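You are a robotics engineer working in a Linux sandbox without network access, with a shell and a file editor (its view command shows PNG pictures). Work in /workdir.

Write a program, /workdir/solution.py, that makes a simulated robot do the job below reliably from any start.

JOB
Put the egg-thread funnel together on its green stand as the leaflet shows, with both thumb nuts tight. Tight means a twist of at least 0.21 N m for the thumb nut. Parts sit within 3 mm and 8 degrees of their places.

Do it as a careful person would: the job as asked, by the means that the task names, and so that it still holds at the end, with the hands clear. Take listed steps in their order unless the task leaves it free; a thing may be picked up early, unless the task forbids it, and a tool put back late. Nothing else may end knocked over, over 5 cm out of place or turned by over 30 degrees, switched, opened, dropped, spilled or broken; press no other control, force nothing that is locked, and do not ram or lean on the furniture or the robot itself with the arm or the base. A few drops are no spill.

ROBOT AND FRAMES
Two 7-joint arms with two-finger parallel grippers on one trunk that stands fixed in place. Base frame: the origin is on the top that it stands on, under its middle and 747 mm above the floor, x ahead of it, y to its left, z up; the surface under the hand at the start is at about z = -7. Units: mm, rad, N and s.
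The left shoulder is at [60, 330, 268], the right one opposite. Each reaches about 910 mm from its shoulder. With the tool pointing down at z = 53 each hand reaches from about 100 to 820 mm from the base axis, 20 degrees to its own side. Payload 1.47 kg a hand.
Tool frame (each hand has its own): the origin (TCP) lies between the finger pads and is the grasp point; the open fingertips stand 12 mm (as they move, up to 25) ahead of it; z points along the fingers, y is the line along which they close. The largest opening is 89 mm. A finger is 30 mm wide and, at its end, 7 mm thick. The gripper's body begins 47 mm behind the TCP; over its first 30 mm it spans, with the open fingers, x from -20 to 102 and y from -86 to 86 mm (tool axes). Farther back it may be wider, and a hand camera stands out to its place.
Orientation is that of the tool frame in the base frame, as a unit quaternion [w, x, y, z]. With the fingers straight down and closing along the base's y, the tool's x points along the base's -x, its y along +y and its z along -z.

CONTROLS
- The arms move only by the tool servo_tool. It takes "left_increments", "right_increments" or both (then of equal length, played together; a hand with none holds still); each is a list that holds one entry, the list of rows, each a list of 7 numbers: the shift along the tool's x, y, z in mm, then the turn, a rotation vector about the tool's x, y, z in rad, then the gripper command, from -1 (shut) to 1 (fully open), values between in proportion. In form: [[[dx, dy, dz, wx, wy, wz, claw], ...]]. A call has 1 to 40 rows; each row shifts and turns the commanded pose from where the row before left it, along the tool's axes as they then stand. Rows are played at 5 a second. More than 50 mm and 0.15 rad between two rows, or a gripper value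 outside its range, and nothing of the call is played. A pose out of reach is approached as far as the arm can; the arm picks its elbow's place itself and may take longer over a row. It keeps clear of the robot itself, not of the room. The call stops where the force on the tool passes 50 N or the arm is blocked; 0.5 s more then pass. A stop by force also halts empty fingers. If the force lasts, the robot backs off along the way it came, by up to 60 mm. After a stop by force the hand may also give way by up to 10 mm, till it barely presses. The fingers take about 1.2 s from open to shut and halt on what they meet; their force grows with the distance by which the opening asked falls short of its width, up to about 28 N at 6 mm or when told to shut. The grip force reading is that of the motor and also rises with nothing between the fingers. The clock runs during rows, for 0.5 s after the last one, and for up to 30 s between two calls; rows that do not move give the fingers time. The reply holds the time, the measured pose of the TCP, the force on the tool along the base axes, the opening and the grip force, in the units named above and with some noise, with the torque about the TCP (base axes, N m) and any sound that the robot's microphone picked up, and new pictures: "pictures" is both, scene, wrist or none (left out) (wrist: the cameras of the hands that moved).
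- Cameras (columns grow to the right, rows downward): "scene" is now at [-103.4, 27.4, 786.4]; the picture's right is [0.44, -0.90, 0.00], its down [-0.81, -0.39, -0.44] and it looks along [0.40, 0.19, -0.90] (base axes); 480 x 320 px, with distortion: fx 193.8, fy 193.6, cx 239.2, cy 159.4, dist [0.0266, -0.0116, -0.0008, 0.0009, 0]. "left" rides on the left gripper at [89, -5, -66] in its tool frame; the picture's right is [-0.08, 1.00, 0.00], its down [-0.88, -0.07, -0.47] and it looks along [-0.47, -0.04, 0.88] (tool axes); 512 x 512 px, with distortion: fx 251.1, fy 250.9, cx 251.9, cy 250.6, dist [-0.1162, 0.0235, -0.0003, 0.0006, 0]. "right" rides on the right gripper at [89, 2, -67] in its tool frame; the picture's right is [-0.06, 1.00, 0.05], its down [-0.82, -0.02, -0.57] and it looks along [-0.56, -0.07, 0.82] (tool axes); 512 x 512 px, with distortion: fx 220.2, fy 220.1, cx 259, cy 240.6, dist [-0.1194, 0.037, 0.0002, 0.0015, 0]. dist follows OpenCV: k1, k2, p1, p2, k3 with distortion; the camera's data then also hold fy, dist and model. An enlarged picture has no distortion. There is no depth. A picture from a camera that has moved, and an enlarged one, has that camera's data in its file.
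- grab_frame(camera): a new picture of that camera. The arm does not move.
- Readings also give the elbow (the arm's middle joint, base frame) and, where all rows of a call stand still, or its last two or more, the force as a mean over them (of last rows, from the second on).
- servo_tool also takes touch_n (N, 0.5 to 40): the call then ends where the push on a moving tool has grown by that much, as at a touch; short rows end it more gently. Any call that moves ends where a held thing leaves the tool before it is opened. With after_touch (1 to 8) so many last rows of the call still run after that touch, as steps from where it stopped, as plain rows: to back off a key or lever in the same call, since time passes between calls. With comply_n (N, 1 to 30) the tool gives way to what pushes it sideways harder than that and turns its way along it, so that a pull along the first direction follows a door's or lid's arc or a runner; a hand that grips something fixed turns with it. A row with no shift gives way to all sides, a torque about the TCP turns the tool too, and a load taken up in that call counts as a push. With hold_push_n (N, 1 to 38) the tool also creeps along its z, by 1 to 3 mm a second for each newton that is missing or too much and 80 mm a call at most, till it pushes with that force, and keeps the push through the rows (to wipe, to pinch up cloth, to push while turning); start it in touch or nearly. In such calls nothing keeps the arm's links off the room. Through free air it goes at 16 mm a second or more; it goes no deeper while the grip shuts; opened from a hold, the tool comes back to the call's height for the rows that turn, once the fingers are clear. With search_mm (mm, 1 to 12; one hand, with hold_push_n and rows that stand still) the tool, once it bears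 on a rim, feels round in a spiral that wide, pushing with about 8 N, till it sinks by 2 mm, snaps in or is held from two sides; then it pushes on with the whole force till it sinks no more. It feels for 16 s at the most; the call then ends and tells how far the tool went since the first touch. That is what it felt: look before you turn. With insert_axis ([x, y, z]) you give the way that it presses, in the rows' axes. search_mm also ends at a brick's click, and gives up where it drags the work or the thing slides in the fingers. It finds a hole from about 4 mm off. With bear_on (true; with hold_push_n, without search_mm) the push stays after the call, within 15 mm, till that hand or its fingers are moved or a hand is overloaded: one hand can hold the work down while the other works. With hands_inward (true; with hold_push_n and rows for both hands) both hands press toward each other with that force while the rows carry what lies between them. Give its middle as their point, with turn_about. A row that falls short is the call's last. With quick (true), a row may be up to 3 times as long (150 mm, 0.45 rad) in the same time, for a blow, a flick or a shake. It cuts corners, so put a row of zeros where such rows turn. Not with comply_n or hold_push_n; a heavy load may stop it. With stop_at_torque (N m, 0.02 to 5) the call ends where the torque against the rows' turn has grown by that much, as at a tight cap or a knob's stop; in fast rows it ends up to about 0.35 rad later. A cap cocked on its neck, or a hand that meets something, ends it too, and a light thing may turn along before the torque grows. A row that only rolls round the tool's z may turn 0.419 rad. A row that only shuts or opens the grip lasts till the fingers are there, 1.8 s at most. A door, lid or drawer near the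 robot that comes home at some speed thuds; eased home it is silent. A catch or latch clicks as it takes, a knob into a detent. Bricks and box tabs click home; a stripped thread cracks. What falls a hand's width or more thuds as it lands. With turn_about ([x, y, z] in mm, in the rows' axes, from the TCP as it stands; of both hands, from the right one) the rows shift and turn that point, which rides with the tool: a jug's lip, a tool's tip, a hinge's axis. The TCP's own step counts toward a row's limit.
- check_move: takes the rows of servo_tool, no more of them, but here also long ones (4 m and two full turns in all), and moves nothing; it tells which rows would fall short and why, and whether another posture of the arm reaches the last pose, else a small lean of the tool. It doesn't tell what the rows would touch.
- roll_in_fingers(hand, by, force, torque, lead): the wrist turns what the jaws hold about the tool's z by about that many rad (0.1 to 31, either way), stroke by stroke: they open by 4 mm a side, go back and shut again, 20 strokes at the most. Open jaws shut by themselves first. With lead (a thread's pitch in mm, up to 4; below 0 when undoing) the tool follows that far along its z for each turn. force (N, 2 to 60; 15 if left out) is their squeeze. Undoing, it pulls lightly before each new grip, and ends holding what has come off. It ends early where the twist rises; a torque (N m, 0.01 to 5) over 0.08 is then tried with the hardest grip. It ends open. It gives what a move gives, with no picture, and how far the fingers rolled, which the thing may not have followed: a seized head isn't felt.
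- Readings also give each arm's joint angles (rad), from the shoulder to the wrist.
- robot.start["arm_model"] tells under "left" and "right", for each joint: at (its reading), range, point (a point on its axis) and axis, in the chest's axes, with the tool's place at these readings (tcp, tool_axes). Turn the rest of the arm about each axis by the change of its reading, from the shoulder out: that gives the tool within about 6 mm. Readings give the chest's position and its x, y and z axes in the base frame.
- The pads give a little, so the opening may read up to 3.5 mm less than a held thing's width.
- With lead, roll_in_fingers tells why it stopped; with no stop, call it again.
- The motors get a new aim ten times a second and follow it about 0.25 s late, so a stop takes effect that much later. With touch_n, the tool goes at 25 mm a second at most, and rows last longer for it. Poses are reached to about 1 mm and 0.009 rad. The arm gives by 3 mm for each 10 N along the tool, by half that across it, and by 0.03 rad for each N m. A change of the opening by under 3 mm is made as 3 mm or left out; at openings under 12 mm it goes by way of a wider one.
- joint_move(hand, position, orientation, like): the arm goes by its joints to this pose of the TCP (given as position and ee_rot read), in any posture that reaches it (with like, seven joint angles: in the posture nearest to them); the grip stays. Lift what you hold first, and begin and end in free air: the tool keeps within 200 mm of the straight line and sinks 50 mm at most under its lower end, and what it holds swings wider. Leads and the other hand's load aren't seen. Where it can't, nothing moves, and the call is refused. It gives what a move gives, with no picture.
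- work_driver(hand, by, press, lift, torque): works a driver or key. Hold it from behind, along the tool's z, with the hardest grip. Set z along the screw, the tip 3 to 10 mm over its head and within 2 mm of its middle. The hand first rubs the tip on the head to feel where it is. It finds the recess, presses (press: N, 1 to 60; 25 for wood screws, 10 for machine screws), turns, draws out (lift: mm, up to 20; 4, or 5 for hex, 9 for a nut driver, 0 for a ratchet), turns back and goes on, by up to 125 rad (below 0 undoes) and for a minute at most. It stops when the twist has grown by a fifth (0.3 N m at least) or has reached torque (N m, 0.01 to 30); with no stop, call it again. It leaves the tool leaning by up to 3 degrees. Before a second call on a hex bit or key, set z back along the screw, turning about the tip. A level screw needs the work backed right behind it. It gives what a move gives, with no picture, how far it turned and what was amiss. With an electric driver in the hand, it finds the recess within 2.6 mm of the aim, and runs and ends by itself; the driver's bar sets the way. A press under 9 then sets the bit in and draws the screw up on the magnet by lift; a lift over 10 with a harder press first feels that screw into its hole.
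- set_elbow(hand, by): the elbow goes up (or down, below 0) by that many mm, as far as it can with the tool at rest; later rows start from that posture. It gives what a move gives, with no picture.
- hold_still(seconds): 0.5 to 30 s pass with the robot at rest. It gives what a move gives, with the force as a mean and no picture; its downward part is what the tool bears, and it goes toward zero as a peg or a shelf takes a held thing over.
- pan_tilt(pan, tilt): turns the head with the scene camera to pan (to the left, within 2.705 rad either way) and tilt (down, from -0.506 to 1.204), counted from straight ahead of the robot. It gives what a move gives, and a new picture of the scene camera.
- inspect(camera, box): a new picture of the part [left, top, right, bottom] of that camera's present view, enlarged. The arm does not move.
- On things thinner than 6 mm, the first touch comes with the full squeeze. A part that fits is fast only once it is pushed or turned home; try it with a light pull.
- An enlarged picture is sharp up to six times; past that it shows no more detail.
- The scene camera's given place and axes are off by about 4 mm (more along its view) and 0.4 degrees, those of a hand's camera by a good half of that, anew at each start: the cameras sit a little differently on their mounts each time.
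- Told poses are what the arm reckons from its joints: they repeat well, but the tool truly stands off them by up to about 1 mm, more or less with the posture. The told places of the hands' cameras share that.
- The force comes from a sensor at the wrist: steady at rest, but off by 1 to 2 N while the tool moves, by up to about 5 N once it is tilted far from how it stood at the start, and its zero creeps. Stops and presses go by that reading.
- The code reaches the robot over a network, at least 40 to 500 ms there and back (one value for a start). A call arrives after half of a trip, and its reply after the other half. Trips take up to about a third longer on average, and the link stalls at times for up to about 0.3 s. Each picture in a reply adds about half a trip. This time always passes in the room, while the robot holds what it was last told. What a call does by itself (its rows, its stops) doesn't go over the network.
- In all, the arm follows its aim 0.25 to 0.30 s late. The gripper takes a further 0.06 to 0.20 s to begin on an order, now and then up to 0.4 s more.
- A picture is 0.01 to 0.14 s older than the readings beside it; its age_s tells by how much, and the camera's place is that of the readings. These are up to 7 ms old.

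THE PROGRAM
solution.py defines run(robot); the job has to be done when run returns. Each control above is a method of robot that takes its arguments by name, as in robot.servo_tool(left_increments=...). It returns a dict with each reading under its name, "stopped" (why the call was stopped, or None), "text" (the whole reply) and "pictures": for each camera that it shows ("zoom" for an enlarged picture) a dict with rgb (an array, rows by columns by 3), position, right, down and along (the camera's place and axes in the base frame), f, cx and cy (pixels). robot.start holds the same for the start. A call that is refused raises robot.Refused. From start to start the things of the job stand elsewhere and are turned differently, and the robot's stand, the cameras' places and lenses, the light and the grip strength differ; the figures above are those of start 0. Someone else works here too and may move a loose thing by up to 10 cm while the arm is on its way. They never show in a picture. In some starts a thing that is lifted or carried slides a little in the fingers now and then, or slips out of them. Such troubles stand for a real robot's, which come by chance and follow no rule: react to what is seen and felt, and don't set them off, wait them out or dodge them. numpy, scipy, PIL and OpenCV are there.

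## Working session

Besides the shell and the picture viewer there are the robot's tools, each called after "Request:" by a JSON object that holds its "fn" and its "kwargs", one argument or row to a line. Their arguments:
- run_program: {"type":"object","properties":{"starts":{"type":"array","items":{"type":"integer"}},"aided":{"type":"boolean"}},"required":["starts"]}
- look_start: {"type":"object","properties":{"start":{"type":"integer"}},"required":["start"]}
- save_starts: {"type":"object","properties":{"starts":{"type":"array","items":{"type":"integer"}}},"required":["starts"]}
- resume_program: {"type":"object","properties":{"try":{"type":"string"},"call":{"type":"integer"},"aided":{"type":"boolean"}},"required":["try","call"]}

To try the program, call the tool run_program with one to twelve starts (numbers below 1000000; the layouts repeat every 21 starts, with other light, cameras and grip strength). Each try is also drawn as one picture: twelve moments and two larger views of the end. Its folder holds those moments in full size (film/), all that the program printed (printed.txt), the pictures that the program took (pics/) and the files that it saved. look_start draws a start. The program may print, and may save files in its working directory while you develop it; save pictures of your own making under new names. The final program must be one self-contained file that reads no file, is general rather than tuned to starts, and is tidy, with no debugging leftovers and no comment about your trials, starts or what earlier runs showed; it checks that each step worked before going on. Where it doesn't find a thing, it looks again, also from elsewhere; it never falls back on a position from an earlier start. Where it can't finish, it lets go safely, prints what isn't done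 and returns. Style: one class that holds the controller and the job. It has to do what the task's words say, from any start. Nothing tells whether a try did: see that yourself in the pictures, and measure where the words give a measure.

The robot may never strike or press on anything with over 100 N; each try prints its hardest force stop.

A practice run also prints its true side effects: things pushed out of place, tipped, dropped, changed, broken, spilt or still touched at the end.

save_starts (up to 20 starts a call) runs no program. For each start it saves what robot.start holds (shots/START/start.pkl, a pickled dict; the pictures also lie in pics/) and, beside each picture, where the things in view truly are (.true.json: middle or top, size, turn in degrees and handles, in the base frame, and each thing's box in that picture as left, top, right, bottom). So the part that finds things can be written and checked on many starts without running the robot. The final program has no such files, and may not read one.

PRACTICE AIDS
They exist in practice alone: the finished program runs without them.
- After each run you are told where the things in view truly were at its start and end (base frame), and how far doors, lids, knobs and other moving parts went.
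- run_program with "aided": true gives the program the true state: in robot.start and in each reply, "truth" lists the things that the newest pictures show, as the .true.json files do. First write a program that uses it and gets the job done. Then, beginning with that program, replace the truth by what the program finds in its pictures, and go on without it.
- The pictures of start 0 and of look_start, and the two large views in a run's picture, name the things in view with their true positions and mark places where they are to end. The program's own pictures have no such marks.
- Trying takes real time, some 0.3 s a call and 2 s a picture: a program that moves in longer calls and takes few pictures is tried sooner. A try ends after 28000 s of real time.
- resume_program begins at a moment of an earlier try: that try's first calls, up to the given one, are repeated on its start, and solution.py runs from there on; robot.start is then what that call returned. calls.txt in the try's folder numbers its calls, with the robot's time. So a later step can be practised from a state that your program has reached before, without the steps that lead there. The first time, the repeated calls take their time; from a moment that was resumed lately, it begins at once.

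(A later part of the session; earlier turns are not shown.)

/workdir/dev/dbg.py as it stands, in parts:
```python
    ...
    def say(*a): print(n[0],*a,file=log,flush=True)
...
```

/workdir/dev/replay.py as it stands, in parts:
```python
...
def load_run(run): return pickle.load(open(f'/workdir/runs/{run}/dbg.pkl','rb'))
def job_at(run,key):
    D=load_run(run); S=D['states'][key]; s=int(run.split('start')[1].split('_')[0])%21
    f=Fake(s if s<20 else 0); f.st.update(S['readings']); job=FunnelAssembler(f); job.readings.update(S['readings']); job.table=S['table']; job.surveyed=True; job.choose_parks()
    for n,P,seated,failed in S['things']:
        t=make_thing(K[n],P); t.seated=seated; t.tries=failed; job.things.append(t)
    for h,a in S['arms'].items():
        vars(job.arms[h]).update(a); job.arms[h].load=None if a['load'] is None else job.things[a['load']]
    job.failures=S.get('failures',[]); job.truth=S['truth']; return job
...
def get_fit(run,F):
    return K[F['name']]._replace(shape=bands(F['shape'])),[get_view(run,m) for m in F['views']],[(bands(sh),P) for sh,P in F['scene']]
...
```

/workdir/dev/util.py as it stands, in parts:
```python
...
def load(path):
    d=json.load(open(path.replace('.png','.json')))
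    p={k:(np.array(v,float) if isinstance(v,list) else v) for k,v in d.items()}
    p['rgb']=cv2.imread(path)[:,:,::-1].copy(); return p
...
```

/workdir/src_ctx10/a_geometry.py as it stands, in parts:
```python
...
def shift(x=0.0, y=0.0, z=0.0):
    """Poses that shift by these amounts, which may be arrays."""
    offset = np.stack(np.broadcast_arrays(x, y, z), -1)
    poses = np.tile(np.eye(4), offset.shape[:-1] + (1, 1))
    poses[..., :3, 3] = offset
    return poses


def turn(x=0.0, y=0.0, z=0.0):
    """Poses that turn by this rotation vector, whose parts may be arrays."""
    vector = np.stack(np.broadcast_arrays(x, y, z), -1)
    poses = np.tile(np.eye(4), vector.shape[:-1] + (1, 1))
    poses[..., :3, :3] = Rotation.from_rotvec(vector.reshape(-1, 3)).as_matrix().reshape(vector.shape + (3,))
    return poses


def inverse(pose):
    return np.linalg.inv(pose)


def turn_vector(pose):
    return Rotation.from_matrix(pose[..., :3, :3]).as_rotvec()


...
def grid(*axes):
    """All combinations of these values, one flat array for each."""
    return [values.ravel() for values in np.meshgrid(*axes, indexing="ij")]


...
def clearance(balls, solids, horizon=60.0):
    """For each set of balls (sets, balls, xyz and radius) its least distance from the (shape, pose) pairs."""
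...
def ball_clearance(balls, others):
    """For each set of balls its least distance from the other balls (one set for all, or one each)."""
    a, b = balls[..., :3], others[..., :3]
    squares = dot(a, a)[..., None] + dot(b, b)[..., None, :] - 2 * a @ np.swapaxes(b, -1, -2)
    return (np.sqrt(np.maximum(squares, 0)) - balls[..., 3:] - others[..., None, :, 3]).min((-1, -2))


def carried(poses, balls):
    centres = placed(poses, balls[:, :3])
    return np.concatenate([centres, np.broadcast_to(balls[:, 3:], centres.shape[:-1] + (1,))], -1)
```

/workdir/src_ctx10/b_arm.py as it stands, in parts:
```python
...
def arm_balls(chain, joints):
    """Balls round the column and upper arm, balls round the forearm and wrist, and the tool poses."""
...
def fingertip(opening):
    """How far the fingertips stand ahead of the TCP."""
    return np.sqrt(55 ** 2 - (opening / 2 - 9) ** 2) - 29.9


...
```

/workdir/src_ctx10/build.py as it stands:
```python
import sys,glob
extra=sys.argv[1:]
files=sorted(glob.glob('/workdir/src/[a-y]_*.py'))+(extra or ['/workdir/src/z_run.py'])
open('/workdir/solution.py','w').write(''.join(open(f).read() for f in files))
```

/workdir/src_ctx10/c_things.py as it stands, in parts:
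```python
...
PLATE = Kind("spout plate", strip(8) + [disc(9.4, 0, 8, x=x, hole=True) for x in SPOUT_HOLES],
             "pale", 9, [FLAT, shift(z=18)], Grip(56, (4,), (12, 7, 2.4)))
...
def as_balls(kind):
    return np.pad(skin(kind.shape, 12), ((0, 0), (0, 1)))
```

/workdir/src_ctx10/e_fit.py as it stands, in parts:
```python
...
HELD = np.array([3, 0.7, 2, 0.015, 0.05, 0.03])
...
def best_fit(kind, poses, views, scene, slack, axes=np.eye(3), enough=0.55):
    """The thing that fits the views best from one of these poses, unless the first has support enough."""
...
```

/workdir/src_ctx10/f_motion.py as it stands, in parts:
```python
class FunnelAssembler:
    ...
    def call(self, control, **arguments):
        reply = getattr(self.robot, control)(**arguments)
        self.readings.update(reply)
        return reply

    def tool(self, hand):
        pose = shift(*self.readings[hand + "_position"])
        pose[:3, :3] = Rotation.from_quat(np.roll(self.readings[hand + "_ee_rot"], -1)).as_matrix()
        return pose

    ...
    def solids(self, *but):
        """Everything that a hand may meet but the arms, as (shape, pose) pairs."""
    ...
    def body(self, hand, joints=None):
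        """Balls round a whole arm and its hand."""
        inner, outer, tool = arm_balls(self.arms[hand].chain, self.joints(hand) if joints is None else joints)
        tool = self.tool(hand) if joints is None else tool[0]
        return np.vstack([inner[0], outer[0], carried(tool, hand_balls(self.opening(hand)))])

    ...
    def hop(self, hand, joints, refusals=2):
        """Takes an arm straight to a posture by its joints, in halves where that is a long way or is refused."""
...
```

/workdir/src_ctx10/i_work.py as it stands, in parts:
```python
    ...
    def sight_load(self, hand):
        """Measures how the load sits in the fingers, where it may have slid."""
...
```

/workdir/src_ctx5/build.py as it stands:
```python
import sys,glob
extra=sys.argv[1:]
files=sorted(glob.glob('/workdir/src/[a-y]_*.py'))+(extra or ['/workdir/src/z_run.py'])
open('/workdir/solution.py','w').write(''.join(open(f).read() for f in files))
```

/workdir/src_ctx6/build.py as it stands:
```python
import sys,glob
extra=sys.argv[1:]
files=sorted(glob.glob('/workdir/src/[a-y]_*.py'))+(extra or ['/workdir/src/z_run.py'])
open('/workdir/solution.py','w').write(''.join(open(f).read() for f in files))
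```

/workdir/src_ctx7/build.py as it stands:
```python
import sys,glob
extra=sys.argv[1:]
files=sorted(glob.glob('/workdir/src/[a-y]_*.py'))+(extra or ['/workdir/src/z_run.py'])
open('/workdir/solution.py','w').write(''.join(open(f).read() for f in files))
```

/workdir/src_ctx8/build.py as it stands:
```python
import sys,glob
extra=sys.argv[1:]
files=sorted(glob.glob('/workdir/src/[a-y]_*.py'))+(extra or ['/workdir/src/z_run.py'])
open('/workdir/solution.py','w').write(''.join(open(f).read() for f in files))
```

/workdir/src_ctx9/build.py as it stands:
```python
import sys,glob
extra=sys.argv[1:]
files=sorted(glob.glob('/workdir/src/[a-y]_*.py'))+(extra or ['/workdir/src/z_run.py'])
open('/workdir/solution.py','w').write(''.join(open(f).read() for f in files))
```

View /tmp/m.png

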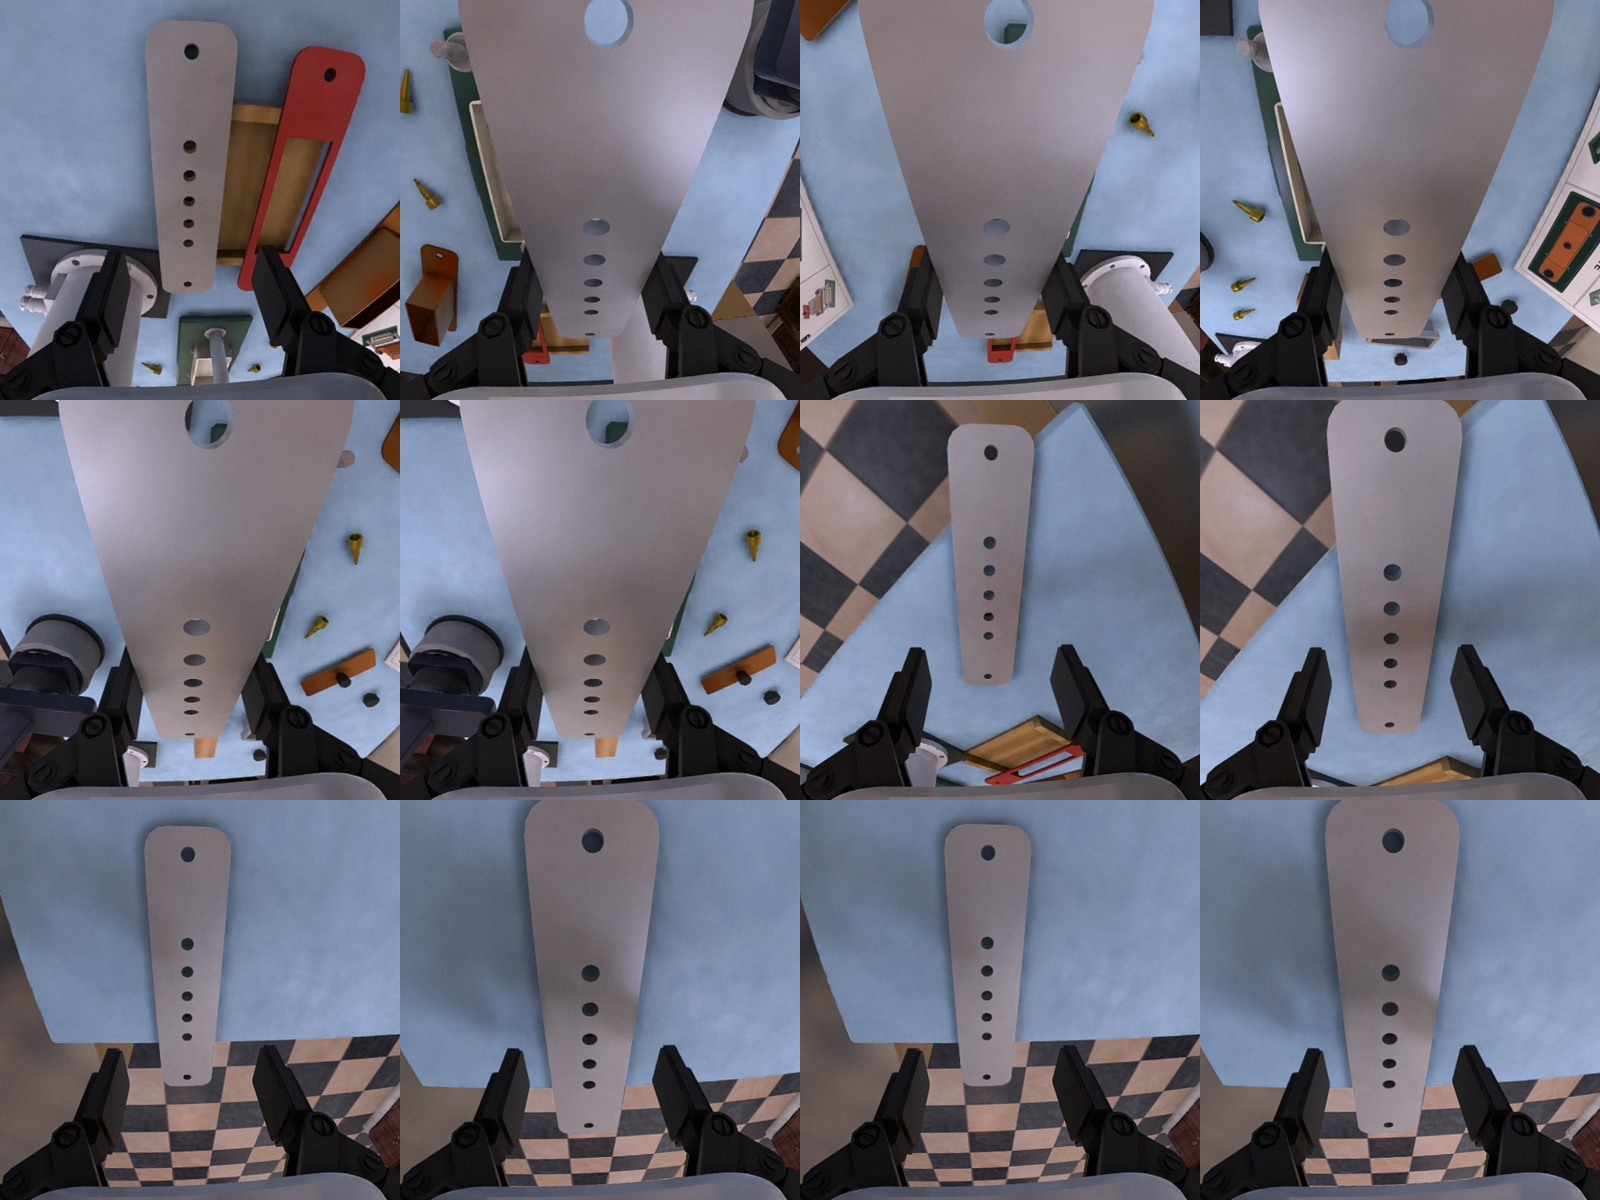

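```bash
cd /workdir && printf '\n\ndel STEPS[2:]\nPATIENCE=130\n' > /tmp/short.py && python src/build.py /tmp/short.py dev/dbg.py && cat dev/showfit.py dev/replay.py dev/mkres.py; grep -h "sight_host" runs/05*/log.txt runs/04[4-9]*/log.txt | awk '{print $4,$5,$6,$7}' | sed 's/ moved//' | sort | awk '{k=$1; v=$NF; a[k]=a[k]" "v} END{for(k in a) print k, substr(a[k],1,200)}'
```

```text
exec(open('/workdir/dev/replay.py').read())
# usage: showfit.py run:n[:who] ...
ims=[]
for a in sys.argv[1:]:
    run,n,*who=a.split(':')
    for F in load_run(run)['fits']:
        if F['n']==int(n) and (not who or F['who']==who[0]):
            k,vs,sc=get_fit(run,F)
            for v in vs:
                im=overlay(v,k,F['after'],sc); cv2.putText(im,'%s %s %s %.2f'%(run[:3]+run[9:],n,F['who'],F['support']),(4,16),0,0.5,(255,255,255),1); ims.append(im)
sheet(ims,min(len(ims),3 if len(ims)<7 else 4),sc=1 if len(ims)<7 else 0.75)
exec(open('/workdir/dev/fake.py').read())
from PIL import Image
K={k.name:k for k in INVENTORY}
def load_run(run): return pickle.load(open(f'/workdir/runs/{run}/dbg.pkl','rb'))
def job_at(run,key):
    D=load_run(run); S=D['states'][key]; s=int(run.split('start')[1].split('_')[0])%21
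    f=Fake(s if s<20 else 0); f.st.update(S['readings']); job=FunnelAssembler(f); job.readings.update(S['readings']); job.table=S['table']; job.surveyed=True; job.choose_parks()
    for n,P,seated,failed in S['things']:
        t=make_thing(K[n],P); t.seated=seated; t.tries=failed; job.things.append(t)
    for h,a in S['arms'].items():
        vars(job.arms[h]).update(a); job.arms[h].load=None if a['load'] is None else job.things[a['load']]
    job.failures=S.get('failures',[]); job.truth=S['truth']; return job
def bands(sh): return [Band(*b) for b in sh]
def get_view(run,m):
    v=SimpleNamespace(**m); v.loads=[(bands(sh),P) for sh,P in m['loads']]
    v.rgb=np.asarray(Image.open(sorted(glob.glob(f'/workdir/runs/{run}/pics/*.png'),key=lambda f:int(os.path.basename(f).split('_')[0]))[len(glob.glob(f'/workdir/runs/{run}/pics/000_*.png'))+m['file']]).convert('RGB'))
    v.tone=make_view(v.camera,dict(rgb=v.rgb,position=[0,0,0],right=[1,0,0],down=[0,1,0],along=[0,0,1],f=1,cx=0,cy=0)).tone; v.hue=v.free=None; return v
def get_fit(run,F):
    return K[F['name']]._replace(shape=bands(F['shape'])),[get_view(run,m) for m in F['views']],[(bands(sh),P) for sh,P in F['scene']]
def overlay(v,kind,pose,scene,col=(0,255,255),im=None,gain=1.3):
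    im=np.clip(v.rgb[:,:,::-1]*gain,0,255).astype(np.uint8) if im is None else im
    im=np.ascontiguousarray(im); draw(im,v,visible_edges(v,make_thing(kind,pose),scene)[0],col,r=0.9); return im
def json_views(run,job,lo,hi):
    out=[]
    for f in sorted(glob.glob(f'/workdir/runs/{run}/pics/*.json')):
        n,cam=os.path.basename(f)[:-5].split('_')
        if lo<=int(n)<=hi and cam in HANDS:
            p=json.load(open(f)); p['rgb']=np.asarray(Image.open(f[:-4]+'png').convert('RGB')); a=job.arms[cam]
            v=make_view(cam,p); v.balls=np.vstack([carried(v.eye@inverse(a.mount),hand_balls(30))[:-2],MAST_BALLS]+[job.body(h)[:8] for h in HANDS]); v.eye=v.eye@a.mount_error; v.rgb=p['rgb']; v.n=int(n); out.append(v)
    return out
# usage: mkres.py run n [steps | code.py]  -> solution.py that resumes from the state logged at call n
import sys,pickle,base64,glob,os,numpy as np
run,n=sys.argv[1],int(sys.argv[2]); D=pickle.load(open(f'/workdir/runs/{run}/dbg.pkl','rb'))
keys=[k for k in D['states'] if k[0]==n]; key=([k for k in keys if k[1]=='do_step'] or keys)[0]; print(key)
S=dict(D['states'][key]); S.pop('truth'); R=dict(n=n,state=S,start=D['start'])
if len(sys.argv)>3:
    if sys.argv[3].isdigit(): R['steps']=int(sys.argv[3])
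    else: R['code']=open(sys.argv[3]).read()
open('/tmp/res.py','w').write('\n\nimport pickle,base64\nRESUME=pickle.loads(base64.b64decode(%r))\nfor _p in RESUME["start"]["pictures"].values(): _p["rgb"]=np.zeros(_p["rgb"],np.uint8)\n'%base64.b64encode(pickle.dumps(R)))
os.system('python /workdir/src/build.py /tmp/res.py /workdir/dev/dbg.py')
sieve  0.65 0.67 0.68 0.69 0.70 0.73 0.73 0.74 0.75 0.76 0.76 0.76 0.76 0.76 0.78 0.79 0.79 0.80 0.80 0.82 0.82 0.83 0.83 0.84 0.87 0.89
stand  0.31 0.40 0.40 0.43 0.44 0.45 0.47 0.47 0.47 0.48 0.49 0.49 0.51 0.51 0.53 0.54 0.54 0.54 0.55 0.55 0.56 0.56 0.56 0.57 0.57 0.57 0.57 0.57 0.57 0.58 0.58 0.58 0.58 0.58 0.58 0.58 0.58 0.58 0.59 0.59
funnel  0.39 0.47 0.48 0.51 0.53 0.54 0.58 0.59 0.59 0.59 0.59 0.60 0.61 0.61 0.61 0.62 0.63 0.63 0.64 0.67 0.67 0.68 0.69 0.70 0.73 0.74 0.75 0.75
spout  0.43 0.52 0.52 0.52 0.53 0.54 0.54 0.56 0.56 0.56 0.57 0.59 0.59 0.59 0.59 0.60 0.60 0.60 0.61 0.61 0.62 0.62 0.62 0.62 0.62 0.62 0.62 0.63 0.63 0.63 0.63 0.65 0.65 0.65 0.65 0.65 0.65 0.66 0.66 0.66
```

Request:
{"fn": "run_program", "kwargs": {
  "starts": [348],
  "aided": true
}}

```text
start 348: the program ran to its end; ended at 408 s after 227 calls; force stops 0; side effects: none; picture: runs/056_start348/film.png
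truly, at the start (base frame, mm): drip pan middle [270.0, -391.0, 8.0], turned 161.0 degrees; spout plate middle [139.0, 476.0, 17.0], turned 99.0 degrees; gasket middle [229.0, 482.0, 15.0], turned -84.0 degrees; copper funnel middle [385.0, 396.0, 25.0], turned -104.0 degrees; brass spout middle [68.0, -156.0, 0.0], turned -61.0 degrees; brass spout middle [347.0, 184.0, 0.0], turned -144.0 degrees; brass spout middle [343.0, 70.0, 0.0], turned 167.0 degrees; brass spout middle [129.0, 81.0, 0.0], turned 71.0 degrees; brass spout middle [91.0, -66.0, 0.0], turned -58.0 degrees; yolk sieve middle [362.0, -164.0, 13.0], turned -9.0 degrees; funnel lid middle [433.0, -18.0, 11.0], turned 40.0 degrees; thumb nut middle [556.0, -93.0, 5.0], turned -81.0 degrees; thumb nut middle [383.0, -308.0, 5.0], turned -32.0 degrees; leaflet middle [607.0, 222.0, 127.0], turned -87.0 degrees; funnel stand middle [227.0, 144.0, 54.0], turned -84.0 degrees; spout rack middle [220.0, -124.0, 21.0], turned -84.0 degrees
truly, at the end (base frame, mm): drip pan middle [226.0, 143.0, 22.0], turned -84.0 degrees; spout plate middle [-105.0, 618.0, -1.0], turned 141.0 degrees; copper funnel middle [385.0, 396.0, 25.0], turned -104.0 degrees; brass spout middle [68.0, -156.0, 0.0], turned -61.0 degrees; brass spout middle [347.0, 184.0, 0.0], turned -144.0 degrees; brass spout middle [343.0, 70.0, 0.0], turned 167.0 degrees; brass spout middle [129.0, 81.0, 0.0], turned 71.0 degrees; brass spout middle [91.0, -66.0, 0.0], turned -58.0 degrees; yolk sieve middle [362.0, -164.0, 13.0], turned -9.0 degrees; funnel lid middle [433.0, -18.0, 11.0], turned 40.0 degrees; thumb nut middle [556.0, -93.0, 5.0], turned -81.0 degrees; thumb nut middle [383.0, -308.0, 5.0], turned -32.0 degrees
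Trying again: the drip pan isn't where it was.
Trying again: the stand isn't where it was.
Trying again: the stand isn't where it was.
Trying again: the stand isn't where it was.
Trying again: the stand isn't where it was.
Not done: spout plate
calls 225 clock 407.9
```

```bash
cd /workdir && cut -c1-190 runs/056_start348/log.txt; echo; for f in runs/0[3-5]*/log.txt; do awk -v f=$f '/^[0-9]+ seat /{s=$0} /sight_host stand/{ if(s!=""){split(s,a," "); print $6, f, s; s=""} }' $f; done | sort | head -30
```

```text
0 take_stock  t 0
46 calibrate -5.0 9 things t 64
46 feel_table -5.663799769344129 t 64
80 calibrate -5.2 17 things t 156
80 do_step drip pan t 156
80 pick drip pan [ 270.  -391.3    7.6] right p17 c4.5 w70 t 156
86   fit sight drip pan sup 0.87 moved [0.  0.5 0.2] [-0.  -0.  -0.1] err [ 0.   0.2 -0.2] tilt 0.0/0
88   fit sight drip pan sup 0.35 moved [ 10.8 -15.2   0.1] [-0.  -0.  -0.1] err [-55.2  20.   -0. ] tilt 0.0/0
88   ERROR the drip pan isn't where it was
88 do_step drip pan t 171
89 find_again drip pan t 174
98   fit find_again drip pan sup 0.86 moved [-1.3 -0.5  2.1] [0.4 0.4 1. ] err [-1.5  0.4  1.1] tilt 0.6/0
98   adopt [('1.65', [348.0, -433.0, 9.0], True)] ['err [-1.5  0.4  1.1] tilt 0.6/0']
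98 pick drip pan [ 348.4 -432.5    7.8] right p8 c3.6 w70 t 188
102   fit sight drip pan sup 0.89 moved [ 1.5 -0.5  0.1] [-0.   0.  -0.2] err [-0.1  0.  -0.1] tilt 0.0/0
104   fit sight drip pan sup 0.80 moved [-0.3  0.1  0.3] [0. 0. 0.] err [-0.4  0.1  0.2] tilt 0.0/0
108 do_step drip pan t 203
108 seat drip pan p8 ^0 t 203
113   fit sight_host stand sup 0.73 moved [-0.6  0.3 -0. ] [-0.  0. -0.] err [-1.2 -0.8 -0. ] tilt 0.0/0
114   fit sight_load drip pan sup 0.81 moved [-0.2  0.4  0.4] [-0.   0.   0.1] err [-0.5 -0.1  1.4] tilt 0.2/0
116   lower left 1.9 True [0.2, 0.0, -0.8] [-0.01, 0.03, 0.01]
116 let_go w 54.0 f 27.5 z 45.9 t 222
119   fit sight_host stand sup 0.61 moved [ 0.6 -0.3  0.1] [ 0.  0. -0.] err [-0.6 -1.1  0.1] tilt 0.0/0
120   fit check_seat drip pan sup 0.89 moved [-0.8 -0.8 -0.2] [ 0.3 -0.2  0.1] err [-0.4 -0.9  0.9] tilt 0.3/0
120 do_step spout plate t 226
120 pick spout plate [138.4 475.5  16.9] left p-0 c7.6 w72 t 226
128   fit sight spout plate sup 0.83 moved [0.2 0.1 0.1] [-0. -0. -0.] err [-0.3 -0.4 -0.1] tilt 0.0/0
130   fit sight spout plate sup 0.87 moved [0.  0.1 0. ] [-0. -0.  0.] err [-0.3 -0.4 -0. ] tilt 0.0/0
134 do_step spout plate t 254
134 seat spout plate p0 ^0 t 254
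134   REFUSED joint_move it found no way there; nothing moved
135   REFUSED joint_move it found no way there; nothing moved
145   fit sight_host stand sup 0.15 moved [-0.3  0.8 -0. ] [0. 0. 0.] err [-0.9 -0.3  0.1] tilt 0.0/0
145   ERROR the stand isn't where it was
145 do_step spout plate t 270
145 find_assembly  t 270
158   adopt [('1.59', [226.0, 142.0, 54.0], True), ('0.91', [223.0, 173.0, 53.0], False), ('0.83', [232.0, 86.0, 54.0], False), ('0.51', [215.0, 225.0, 55.0], False)] ['err [-1.1 -2.5 -0.3] 
158 seat spout plate p0 ^0 t 290
168   fit sight_host stand sup 0.15 moved [ 1.1  1.9 -0. ] [-0.  -0.  -0.1] err [-0.  -0.6 -0.3] tilt 0.0/0
168   ERROR the stand isn't where it was
168 do_step spout plate t 308
168 find_assembly  t 308
179   adopt [('1.56', [226.0, 143.0, 53.0], True), ('0.87', [232.0, 90.0, 52.0], False), ('0.86', [223.0, 179.0, 52.0], False), ('0.80', [235.0, 56.0, 53.0], False)] ['err [-0.7 -1.2 -1.4] t
179 seat spout plate p0 ^0 t 325
191   fit sight_host stand sup 0.16 moved [-0.1  0.6 -0. ] [ 0.   0.  -0.1] err [-0.8 -0.6 -0.3] tilt 0.0/0
191   ERROR the stand isn't where it was
191 do_step spout plate t 346
191 find_assembly  t 346
202   adopt [('1.47', [226.0, 143.0, 53.0], True), ('0.88', [230.0, 103.0, 54.0], False), ('0.85', [235.0, 59.0, 54.0], False), ('0.82', [223.0, 176.0, 53.0], False)] ['err [-1.  -1.1 -0.8] 
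202 seat spout plate p0 ^0 t 364
214   fit sight_host stand sup 0.15 moved [ 0.9  0.3 -0. ] [-0.  -0.  -0.1] err [-0.1 -0.9 -0.3] tilt 0.0/0
214   ERROR the stand isn't where it was
214 leave left t 385
214 lay_down left t 385
221 let_go w 56.1 f 27.4 z 30.1 t 399
225 leave right t 408

0.15 runs/056_start348/log.txt 134 seat spout plate p0 ^0 t 254
0.15 runs/056_start348/log.txt 158 seat spout plate p0 ^0 t 290
0.15 runs/056_start348/log.txt 202 seat spout plate p0 ^0 t 364
0.16 runs/056_start348/log.txt 179 seat spout plate p0 ^0 t 325
0.31 runs/050_start317/log.txt 368 seat gasket p0 ^9 t 611
0.35 runs/034_start16/log.txt 314 seat gasket p0 ^6 t 509
0.39 runs/034_start1/log.txt 338 seat gasket p0 ^6 t 514
0.40 runs/041_start18/log.txt 297 seat gasket p0 ^8 t 522
0.40 runs/044_start216/log.txt 334 seat gasket p-0 ^10 t 494
0.40 runs/044_start225/log.txt 317 seat gasket p-0 ^9 t 497
0.44 runs/050_start317/log.txt 394 seat funnel p-0 ^0 t 646
0.45 runs/050_start317/log.txt 185 seat spout plate p8 ^0 t 343
0.46 runs/034_start1/log.txt 365 seat funnel p-0 ^0 t 546
0.47 runs/044_start216/log.txt 358 seat funnel p-0 ^0 t 523
0.47 runs/044_start219/log.txt 386 seat gasket p-0 ^9 t 635
0.47 runs/050_start326/log.txt 267 seat gasket p-8 ^10 t 529
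0.48 runs/050_start322/log.txt 776 seat gasket p-0 ^9 t 1495
0.49 runs/041_start4/log.txt 315 seat gasket p0 ^6 t 606
0.49 runs/044_start218/log.txt 305 seat gasket p-0 ^9 t 518
0.49 runs/050_start316/log.txt 291 seat gasket p0 ^9 t 470
0.51 runs/034_start16/log.txt 339 seat funnel p-0 ^0 t 538
0.51 runs/044_start219/log.txt 476 seat funnel p-0 ^0 t 774
0.52 runs/041_start18/log.txt 322 seat funnel p-0 ^0 t 555
0.52 runs/041_start2/log.txt 318 seat gasket p-0 ^8 t 502
0.53 runs/050_start323/log.txt 314 seat gasket p-0 ^9 t 498
0.54 runs/034_start14/log.txt 302 seat funnel p-0 ^0 t 491
0.54 runs/044_start224/log.txt 284 seat gasket p-8 ^10 t 444
0.54 runs/044_start225/log.txt 342 seat funnel p-0 ^0 t 527
0.54 runs/050_start322/log.txt 786 seat gasket p1 ^3 t 1506
0.55 runs/044_start219/log.txt 437 seat funnel p-0 ^0 t 713
```

```bash
cd /workdir && export OMP_NUM_THREADS=1 OPENBLAS_NUM_THREADS=1; python src/build.py; grep -n "def sheet" -A8 dev/fake.py; n=$(grep "sight_host stand sup 0.31" runs/050_start317/log.txt | cut -d' ' -f1); m=$(grep "sight_host stand sup 0.45" runs/050_start317/log.txt | head -1| cut -d' ' -f1); python dev/showfit.py 056_start348:145 050_start317:$n 050_start317:$m; grep -h "seat spout plate" runs/0[3-5]*/log.txt | awk '{print $5}' | sort | uniq -c
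```

```text
      8 p-0
      5 p-8
     14 p0
      1 p1
      1 p26
      1 p6
      4 p8
     26 plate
```

```bash
cd /workdir && grep -rn "def sheet" -A6 dev/*.py *.py | head -12; cat dev/fake.py | head -40; ls -t /tmp/*.png | head -3
```

```text
dev/lib.py:8:def sheet(ims,cols,path='/tmp/a.png',sc=1):
dev/lib.py-9-    h=max(i.shape[0] for i in ims); w=max(i.shape[1] for i in ims); rows=-(-len(ims)//cols)
dev/lib.py-10-    M=np.zeros((rows*h,cols*w,3),np.uint8)
dev/lib.py-11-    for k,i in enumerate(ims): M[k//cols*h:k//cols*h+i.shape[0],k%cols*w:k%cols*w+i.shape[1]]=i
dev/lib.py-12-    cv2.imwrite(path,cv2.resize(M,None,fx=sc,fy=sc,interpolation=cv2.INTER_AREA))
dev/lib.py-13-def yaw_of(T): return np.degrees(np.arctan2(T[1,0],T[0,0]))
dev/lib.py-14-def dataset(n):
import glob,pickle,time,sys,json
import os; ALL='/tmp/all%d.py'%(os.getpid()%4); open(ALL,'w').write(''.join(open(f).read() for f in sorted(glob.glob('/workdir/src/[a-y]_*.py'))))
exec(open('/workdir/dev/lib.py').read())
exec(compile(open(ALL).read(),ALL,'exec'))
NAMES={n:{k.name:k for k in INVENTORY}[k.name] for n,k in NAMES.items()}
np.set_printoptions(precision=2,suppress=True,linewidth=200)
class Fake:
    class Refused(Exception): pass
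    def __init__(s,n):
        s.start=pickle.load(open(f'/workdir/shots/{n}/start.pkl','rb')); s.st=dict(s.start); s.hops=0
        s.ch={h:make_chain(s.start['arm_model'][h],np.array(s.start['chest position'])) for h in HANDS}
    def put(s,h,q,T=None):
        T=forward(s.ch[h],q)[3][0] if T is None else T
        s.st.update({h+'_joint angles':list(q),h+'_position':list(T[:3,3]),h+'_ee_rot':list(np.roll(Rotation.from_matrix(T[:3,:3]).as_quat(),1)),'stopped':None}); return dict(s.st)
    def joint_move(s,hand,position,orientation,like): s.hops+=1; return s.put(hand,np.array(like))
    def servo_tool(s,**a):
        h='left' if 'left_increments' in a else 'right'; q=np.array(s.st[h+'_joint angles']); T=shift(*s.st[h+'_position']); T[:3,:3]=Rotation.from_quat(np.roll(s.st[h+'_ee_rot'],-1)).as_matrix()
        for r in a[h+'_increments'][0]:
            T=T@shift(*r[:3])@turn(*r[3:6]); n=nearest(s.ch[h],T,q)
            if n is None: print('fake: no posture')
            else: q=n
        s.st[h+'_grip_width']=44.4*(r[6]+1); return s.put(h,q,T)
    def pan_tilt(s,**a): return dict(s.st)
    def grab_frame(s,**a): return dict(s.st)
/tmp/a.png
/tmp/m.png
/tmp/t.png
```

View /tmp/a.png

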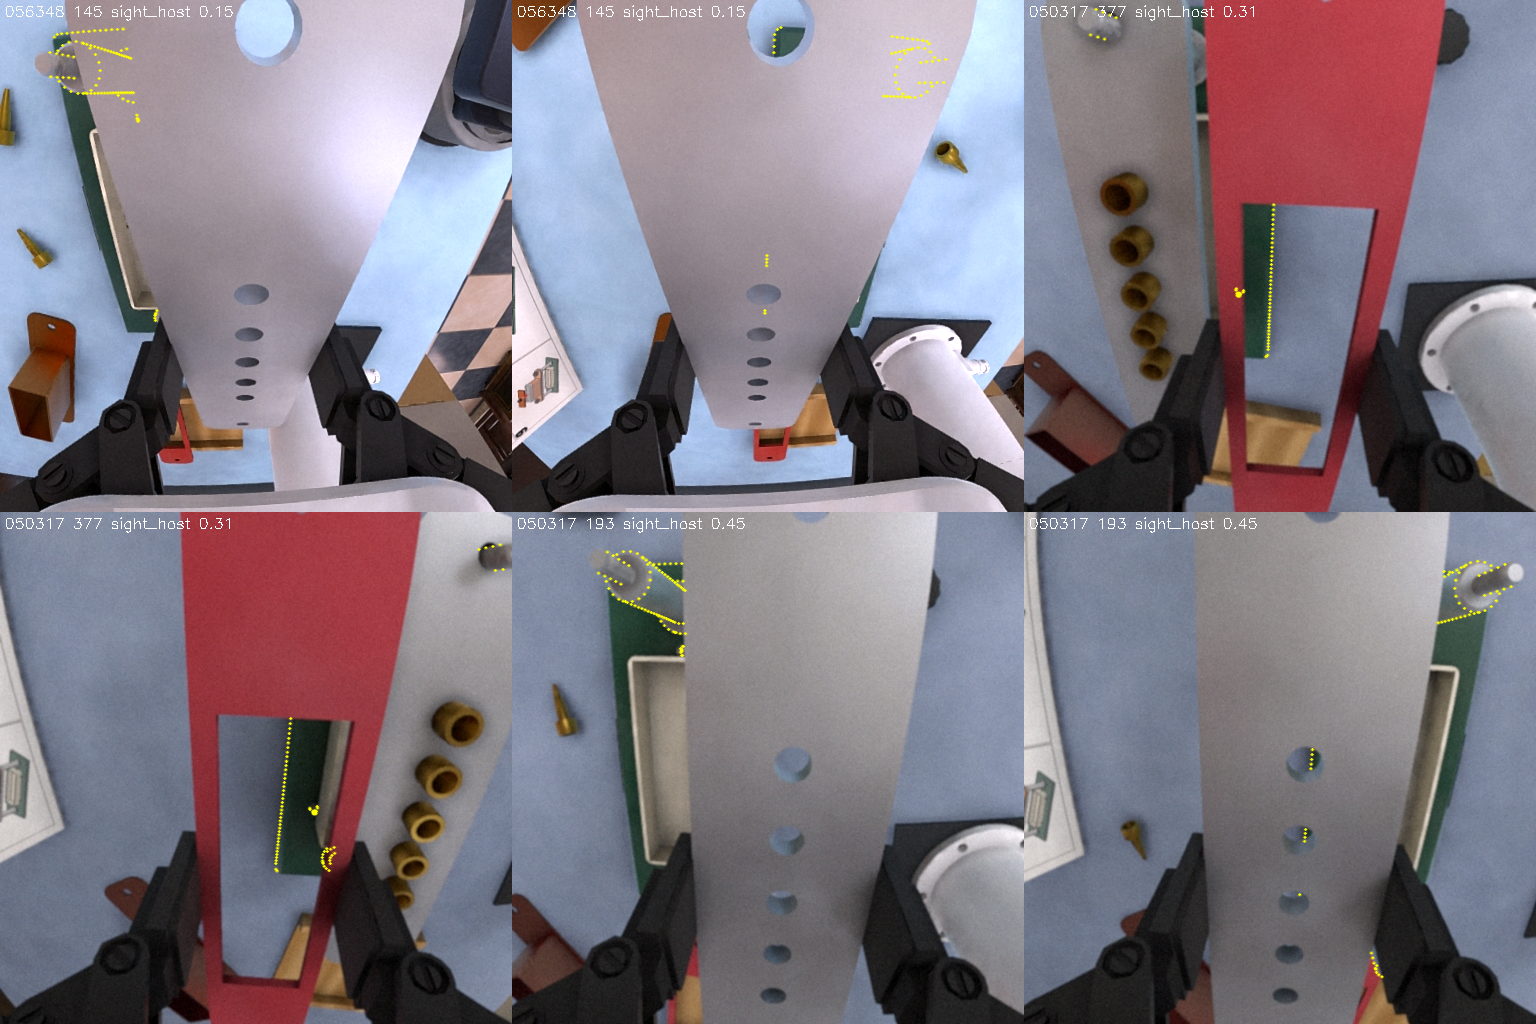

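```bash
cd /workdir && export OMP_NUM_THREADS=1 OPENBLAS_NUM_THREADS=1; cat > dev/t11.py <<'E'
exec(open('/workdir/dev/replay.py').read())
run='056_start348'
job=job_at(run,(145,'error')); a=job.arms['left']
print('hold',inverse(a.grip))
D=load_run(run)
F=[F for F in D['fits'] if F['n']==145][0]
k,vs,sc=get_fit(run,F)
for v in vs:
    sh,P=v.loads[0]; v.loads=[]; tool=P@inverse(a.grip); kind=PLATE
    for pitches in ((0,-0.2,0.2),(0,-0.2,0.2,-0.4,0.4)):
        x, z, pitch = grid((0, -0.8, 0.8), (0, 0.8, 1.6), pitches)
        pivot = tool @ shift(z=fingertip(56) - 5)
        starts = pivot @ shift(x * kind.grain, 0, z * kind.grain) @ turn(y=pitch) @ inverse(pivot) @ tool @ a.grip
        seen = best_fit(kind, starts, [v], [], HELD, tool[:3, :3])
        ch=inverse(P)@seen.pose; print(seen.support,ch[:3,3],turn_vector(ch))
import glob
for r in sorted(glob.glob('runs/0[3-5]*/dbg.pkl')):
    D=pickle.load(open(r,'rb'))
    for key,S in D['states'].items():
        if key[1] in('seat','lay_down'):
            for h,a in S['arms'].items():
                if a['load'] is not None and S['things'][a['load']][0] in('spout plate','funnel','gasket','drip pan','sieve','lid'):
                    H=inverse(a['grip']); tip=(H@shift(z=fingertip(56)))[:3,3]
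                    if abs(tip[0])>6 or key[1]=='lay_down': print(r[5:-8],key,S['things'][a['load']][0],tip)
E
python dev/t11.py; grep -c find_assembly runs/0[2-5]*/log.txt | grep -v ':0'
```

```text
hold [[-1.    0.   -0.   -0.02]
 [ 0.    1.   -0.    0.  ]
 [ 0.   -0.   -1.   13.54]
 [ 0.    0.    0.    1.  ]]
0.7457757127287326 [-0.8   0.22 -0.09] [ 0.02  0.25 -0.  ]
0.7457757127524649 [-0.8   0.22 -0.09] [ 0.02  0.25 -0.  ]
0.7994481330009752 [-1.    0.15 -0.41] [0.02 0.25 0.  ]
0.7994481330183899 [-1.    0.15 -0.41] [0.02 0.25 0.  ]
034_start3 (98, 'seat') drip pan [9.28 0.04 8.62]
034_start3 (109, 'seat') drip pan [ 9.04 -0.19 12.93]
041_start2 (128, 'seat') drip pan [24.98  0.09  8.6 ]
044_start216 (98, 'seat') drip pan [-8.81 -0.01  8.47]
044_start216 (155, 'seat') spout plate [23.58  0.04  1.59]
044_start219 (446, 'lay_down') funnel [ 0.12  0.02 36.98]
050_start315 (144, 'seat') spout plate [ 9.7  -0.   -7.96]
056_start348 (108, 'seat') drip pan [-9.08 -0.03  9.19]
056_start348 (214, 'lay_down') spout plate [-0.02  0.   -8.17]
runs/056_start348/log.txt:3
```

```bash
cd /workdir && export OMP_NUM_THREADS=1 OPENBLAS_NUM_THREADS=1; sed -n 128,150p runs/056_start348/calls.txt; cat > dev/t12.py <<'E'
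exec(open('/workdir/dev/replay.py').read())
run='056_start348'
job=job_at(run,(134,'seat')); a=job.arms['left']; D=load_run(run)
load=carried(a.grip,as_balls(PLATE))
print('tool',job.tool('left'))
for n,h,q0,like,q1 in D['hops']:
    if 134<=n<=146:
        print(n,h,q0,np.array(like),q1)
        if h=='left':
            path=np.linspace(q0,q1,12); inner,outer,tool=arm_balls(a.chain,path); L=carried(tool,load)
            print('  tcp',tool[[0,-1],:3,3].ravel(),'z',tool[-1,:3,2])
            print('  solids',clearance(L,job.solids()).round())
            print('  inner',ball_clearance(L,inner).round())
            print('  outer',ball_clearance(L,outer).round())
            print('  other',ball_clearance(L,job.body('right')).round())
E
python dev/t12.py; ls runs/056_start348/film
```

```text
128 243.5 s grab_frame
129 244.8 s servo_tool
130 245.0 s grab_frame
131 245.9 s servo_tool
132 247.8 s servo_tool
133 249.6 s servo_tool
134 253.6 s servo_tool
135 255.6 s joint_move
136 256.9 s joint_move
137 258.9 s joint_move
138 261.1 s joint_move
139 262.0 s joint_move
140 264.1 s servo_tool
141 264.2 s grab_frame
142 266.3 s servo_tool
143 267.6 s servo_tool
144 267.7 s grab_frame
145 269.8 s servo_tool
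146 273.0 s joint_move
147 273.1 s grab_frame
148 275.7 s joint_move
149 275.8 s grab_frame
150 278.6 s joint_move
tool [[ -0.15   0.99   0.01 139.9 ]
 [  0.99   0.15   0.01 475.8 ]
 [  0.01   0.01  -1.   107.7 ]
 [  0.     0.     0.     1.  ]]
135 left [ 0.23 -0.7  -0.9   2.83  2.45 -0.92 -1.49] [ 0.38 -0.71 -0.68  2.83  1.85 -0.45 -1.28] [ 0.39 -0.71 -0.68  2.83  1.86 -0.45 -1.29]
  tcp [139.92 476.1  107.87 348.58 518.4  167.25] z [ 0.6   0.21 -0.77]
  solids [60. 60. 60. 60. 60. 57. 57. 59. 60. 60. 60. 60.]
  inner [ 27.  43.  60.  78.  96. 114. 132. 149. 166. 182. 197. 212.]
  outer [123. 123. 123. 123. 123. 123. 123. 123. 123. 123. 123. 123.]
  other [558. 575. 590. 604. 617. 628. 636. 643. 647. 649. 650. 649.]
136 left [ 0.39 -0.71 -0.68  2.83  1.86 -0.45 -1.29] [ 0.46 -0.72 -0.57  2.83  1.56 -0.21 -1.18] [ 0.4  -0.7  -0.53  2.83  1.58 -0.16 -1.19]
  tcp [348.58 518.4  167.25 435.83 442.64 220.95] z [ 0.79 -0.02 -0.61]
  solids [60. 60. 60. 59. 58. 58. 59. 60. 60. 60. 60. 60.]
  inner [212. 219. 225. 232. 238. 243. 248. 253. 258. 262. 266. 269.]
  outer [123. 123. 123. 123. 123. 123. 123. 123. 123. 123. 123. 123.]
  other [649. 648. 647. 645. 643. 640. 637. 633. 628. 623. 617. 611.]
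137 left [ 0.4  -0.7  -0.53  2.83  1.58 -0.16 -1.19] [ 0.53 -0.72 -0.46  2.84  1.25  0.03 -1.07] [ 0.54 -0.72 -0.47  2.84  1.24  0.03 -1.06]
  tcp [435.83 442.64 220.95 468.26 323.79 256.81] z [ 0.77 -0.34 -0.54]
  solids [60. 60. 60. 60. 60. 60. 60. 60. 60. 60. 60. 60.]
  inner [269. 272. 275. 278. 280. 282. 284. 285. 286. 287. 288. 288.]
  outer [123. 123. 123. 123. 123. 123. 123. 123. 123. 123. 123. 123.]
  other [611. 605. 599. 593. 586. 579. 572. 565. 558. 551. 543. 536.]
138 left [ 0.54 -0.72 -0.47  2.84  1.24  0.03 -1.06] [ 0.83 -0.74 -0.02  2.85  0.06  0.98 -0.64] [ 0.82 -0.74 -0.01  2.85  0.06  0.98 -0.65]
  tcp [468.26 323.79 256.81 231.67 132.7  165.75] z [-0.01 -0.07 -1.  ]
  solids [60. 60. 60. 60. 60. 60. 60. 60. 60. 47. 31. 31.]
  inner [288. 286. 280. 269. 255. 237. 217. 195. 171. 148. 126. 108.]
  outer [123. 123. 123. 123. 123. 123. 123. 123. 123. 123. 123. 123.]
  other [536. 506. 476. 442. 404. 364. 330. 306. 278. 265. 267. 282.]
139 left [ 0.82 -0.74 -0.01  2.85  0.06  0.98 -0.65] [ 0.84 -0.73 -0.    2.87 -0.    1.01 -0.63] [ 0.82 -0.74  0.02  2.87  0.02  1.   -0.65]
  tcp [231.67 132.7  165.75 227.01 143.46 157.36] z [ 0.   -0.01 -1.  ]
  solids [31. 31. 31. 31. 31. 31. 31. 31. 32. 32. 32. 33.]
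  inner [108. 107. 106. 106. 105. 104. 104. 103. 103. 102. 101. 101.]
  outer [123. 123. 123. 123. 123. 123. 123. 123. 123. 123. 123. 123.]
  other [282. 283. 284. 285. 286. 288. 289. 290. 292. 293. 294. 296.]
146 left [ 0.83 -0.72  0.02  2.86  0.01  1.   -0.64] [ 0.84 -0.83  0.    2.46  0.    1.34 -1.02] [ 0.84 -0.83 -0.    2.46  0.    1.34 -1.01]
  tcp [226.81 141.97 156.7  248.74 120.07 331.79] z [ 0.11 -0.13 -0.98]
  solids [33. 44. 58. 60. 60. 60. 60. 60. 60. 60. 60. 60.]
  inner [101. 110. 119. 126. 134. 141. 146. 152. 157. 161. 166. 172.]
  outer [123. 123. 123. 123. 123. 123. 123. 123. 123. 123. 123. 123.]
  other [295. 283. 271. 260. 249. 240. 233. 222. 211. 201. 193. 185.]
00_0s.png
01_15s.png
02_33s.png
03_58s.png
04_102s.png
05_130s.png
06_156s.png
07_195s.png
08_234s.png
09_294s.png
10_346s.png
11_408s.png
```

```bash
cd /workdir && grep -h -B1 "has slid\|show well" runs/0[2-5]*/log.txt | grep "sight_load" | grep -v "spout sup\|nut" | cut -c1-130
```

```text
71   fit sight_load drip pan sup 0.85 moved [ 0.4  0.1 -3.8] [ 0.4  0.1 -0.4] err [ 0.8 -0.5  1. ] tilt 0.6/0
100   fit sight_load spout plate sup 0.74 moved [ 0.   0.1 -5.5] [0.  0.1 0. ] err [0.7 0.  0.8] tilt 0.0/0
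153   fit sight_load drip pan sup 0.86 moved [-0.2  2.3  3.7] [-0.  -0.1 -0.2] err [-0.5  0.3  0.5] tilt 0.1/0
189   fit sight_load spout plate sup 0.80 moved [-0.1 -0.2 -4. ] [0.8 0.3 0.1] err [-0.3  0.4  1.1] tilt 0.9/1
149   fit sight_load spout plate sup 0.79 moved [ 0.1  0.7 -6.5] [ 0.2 -0.1 -0.2] err [-0.2  0.8  0.2] tilt 0.2/0
109   fit sight_load drip pan sup 0.85 moved [ 0.1 -0.3 -4.6] [-1.7  0.3  0.4] err [0.3 0.1 0.8] tilt 1.6/2
118   fit sight_load drip pan sup 0.85 moved [-0.3  0.5 -4.8] [-0.3  0.1  0.2] err [-0.7 -0.2  0.6] tilt 0.2/0
151   fit sight_load spout plate sup 0.80 moved [ 0.3 -0.8 -5.2] [-0.8 -0.3  0.3] err [0.6 0.4 0.5] tilt 0.7/1
145   fit sight_load spout plate sup 0.70 moved [-0.3 -0.8 -1.2] [14.3  1.5 -0.3] err [-0.3 -0.1  0.8] tilt 14.4/14
349   fit sight_load gasket sup 0.82 moved [ 0.1  0.3 -5.4] [ 0.7  0.1 -0. ] err [-0.1 -0.1  0.5] tilt 0.7/1
132   fit sight_load drip pan sup 0.69 moved [-0.5  1.4 -3.7] [0.9 0.3 0.1] err [-0.5 -0.2  0.2] tilt 0.9/1
170   fit sight_load spout plate sup 0.66 moved [ -0.3   0.3 -11.3] [-0.4 -0.3  0.1] err [-0.3 -0.8  0.9] tilt 0.4/1
108   fit sight_load drip pan sup 0.85 moved [ 0.7  0.7 -4.5] [ 0.7 -0.2  0.2] err [-0.4 -1.1 -0.5] tilt 0.7/1
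350   fit sight_load funnel sup 0.69 moved [ 0.3  0.  -5.1] [-0.1  0.1  0.2] err [-0.2  0.   0.8] tilt 0.0/0
123   fit sight_load drip pan sup 0.75 moved [ 0.1 -0.3 -4. ] [ 0.6 -0.  -0. ] err [ 0.2 -0.4  1.3] tilt 0.5/0
133   fit sight_load drip pan sup 0.79 moved [-0.7 -0.  -5.5] [-0.3  0.  -0. ] err [ 0.2 -0.   0.8] tilt 0.3/0
446   fit sight_load funnel sup 0.49 moved [  0.6   0.2 -13.8] [-1.2  1.1 -0.1] err [1.  0.  4.9] tilt 1.8/0
786   fit sight_load gasket sup 0.63 moved [ 0.2 -0.7 -6.5] [-1.  -0.5  0.1] err [ 0.2 -0.1  2.2] tilt 1.1/0
1095   fit sight_load sieve sup 0.78 moved [ 0.1 -0.3 -6.8] [-0.3  0.3  0.2] err [ 0.6 -0.1  1. ] tilt 0.4/0
589   fit sight_load sieve sup 0.77 moved [-0.5 -0.1 -7.2] [ 0.1  0.1 -0.3] err [ 0.5 -0.6  1.3] tilt 0.2/0
325   fit sight_load funnel sup 0.72 moved [-0.  -0.3 -8.1] [-0.2  0.3  0.1] err [-0.5 -0.1  0.5] tilt 0.5/0
```

```bash
cd /workdir && f=$(grep -l "tilt 14.4/14" runs/0[2-5]*/log.txt); echo $f; grep -B12 -A8 "tilt 14.4/14" $f | cut -c1-150
```

```text
runs/041_start12/log.txt
111   lower left 0.8 True [-0.6, 0.0, -1.0] [0.03, -0.07, 0.02]
111 let_go w 53.9 f 24.7 z 14.5 t 205
114   fit sight_host stand sup 0.64 moved [-0.7  0.3  0.2] [0.  0.  0.3] err [-0.4 -0.  -0.1] tilt 0.0/0
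115   fit check_seat drip pan sup 0.87 moved [ 0.8 -1.1 -0.2] [-0.3  0.1 -0.2] err [-0.6 -0.1  0.8] tilt 0.3/0
115 do_step spout plate t 207
115 pick spout plate [138.  475.9  16.9] left p-8 c6.7 w72 t 207
125   fit sight spout plate sup 0.82 moved [ 1.  0. -0.] [-0.  -0.  -0.1] err [ 1.  -0.  -0.2] tilt 0.0/0
127   fit sight spout plate sup 0.83 moved [-0.3  0.3  0.2] [-0.   0.   0.1] err [0.7 0.2 0. ] tilt 0.0/0
132 do_step spout plate t 234
132 seat spout plate p-8 ^0 t 234
133   REFUSED joint_move it found no way there; nothing moved
144   fit sight_host stand sup 0.60 moved [-1.  -0.3 -0.5] [0. 0. 0.] err [-1.3 -0.3 -0.6] tilt 0.0/0
145   fit sight_load spout plate sup 0.70 moved [-0.3 -0.8 -1.2] [14.3  1.5 -0.3] err [-0.3 -0.1  0.8] tilt 14.4/14
145   ERROR the spout plate has slid in the fingers
145 do_step spout plate t 250
145 seat spout plate p6 ^0 t 250
154   fit sight_host stand sup 0.69 moved [ 0.6 -0.2 -0.2] [ 0.   0.  -0.2] err [-0.7 -0.4 -0.8] tilt 0.0/0
155   fit sight_load spout plate sup 0.71 moved [-0.3  0.4  0.6] [0.1 0.  0.1] err [0.3 0.1 0.5] tilt 0.0/0
157   lower left 2.4 False [0.1, -0.4, -2.9] [0.04, 0.01, 0.01]
157 let_go w 56.0 f 24.8 z 95.4 t 270
160   fit sight_host stand sup 0.74 moved [-0.2 -0.2  0.2] [0. 0. 0.] err [-0.9 -0.6 -0.6] tilt 0.0/0
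```

```bash
cd /workdir && cat > dev/x_tilt.py <<'E'
def peek():
    try: job.sight_load('left')
    except RuntimeError as e: say('peek',e)
mj=job.move_joints
def spy(h,*a):
    mj(h,*a)
    if h=='left': peek()
job.move_joints=spy
peek()
job.call('pan_tilt',pan=1.0,tilt=1.1)
a=job.arms['left']
import pickle
job.hop('left',np.array([0.83,-0.74,-0.02,2.85,0.06,0.98,-0.64]))
E
python dev/mkres.py 056_start348 134 dev/x_tilt.py
```

```text
(134, 'do_step')
```

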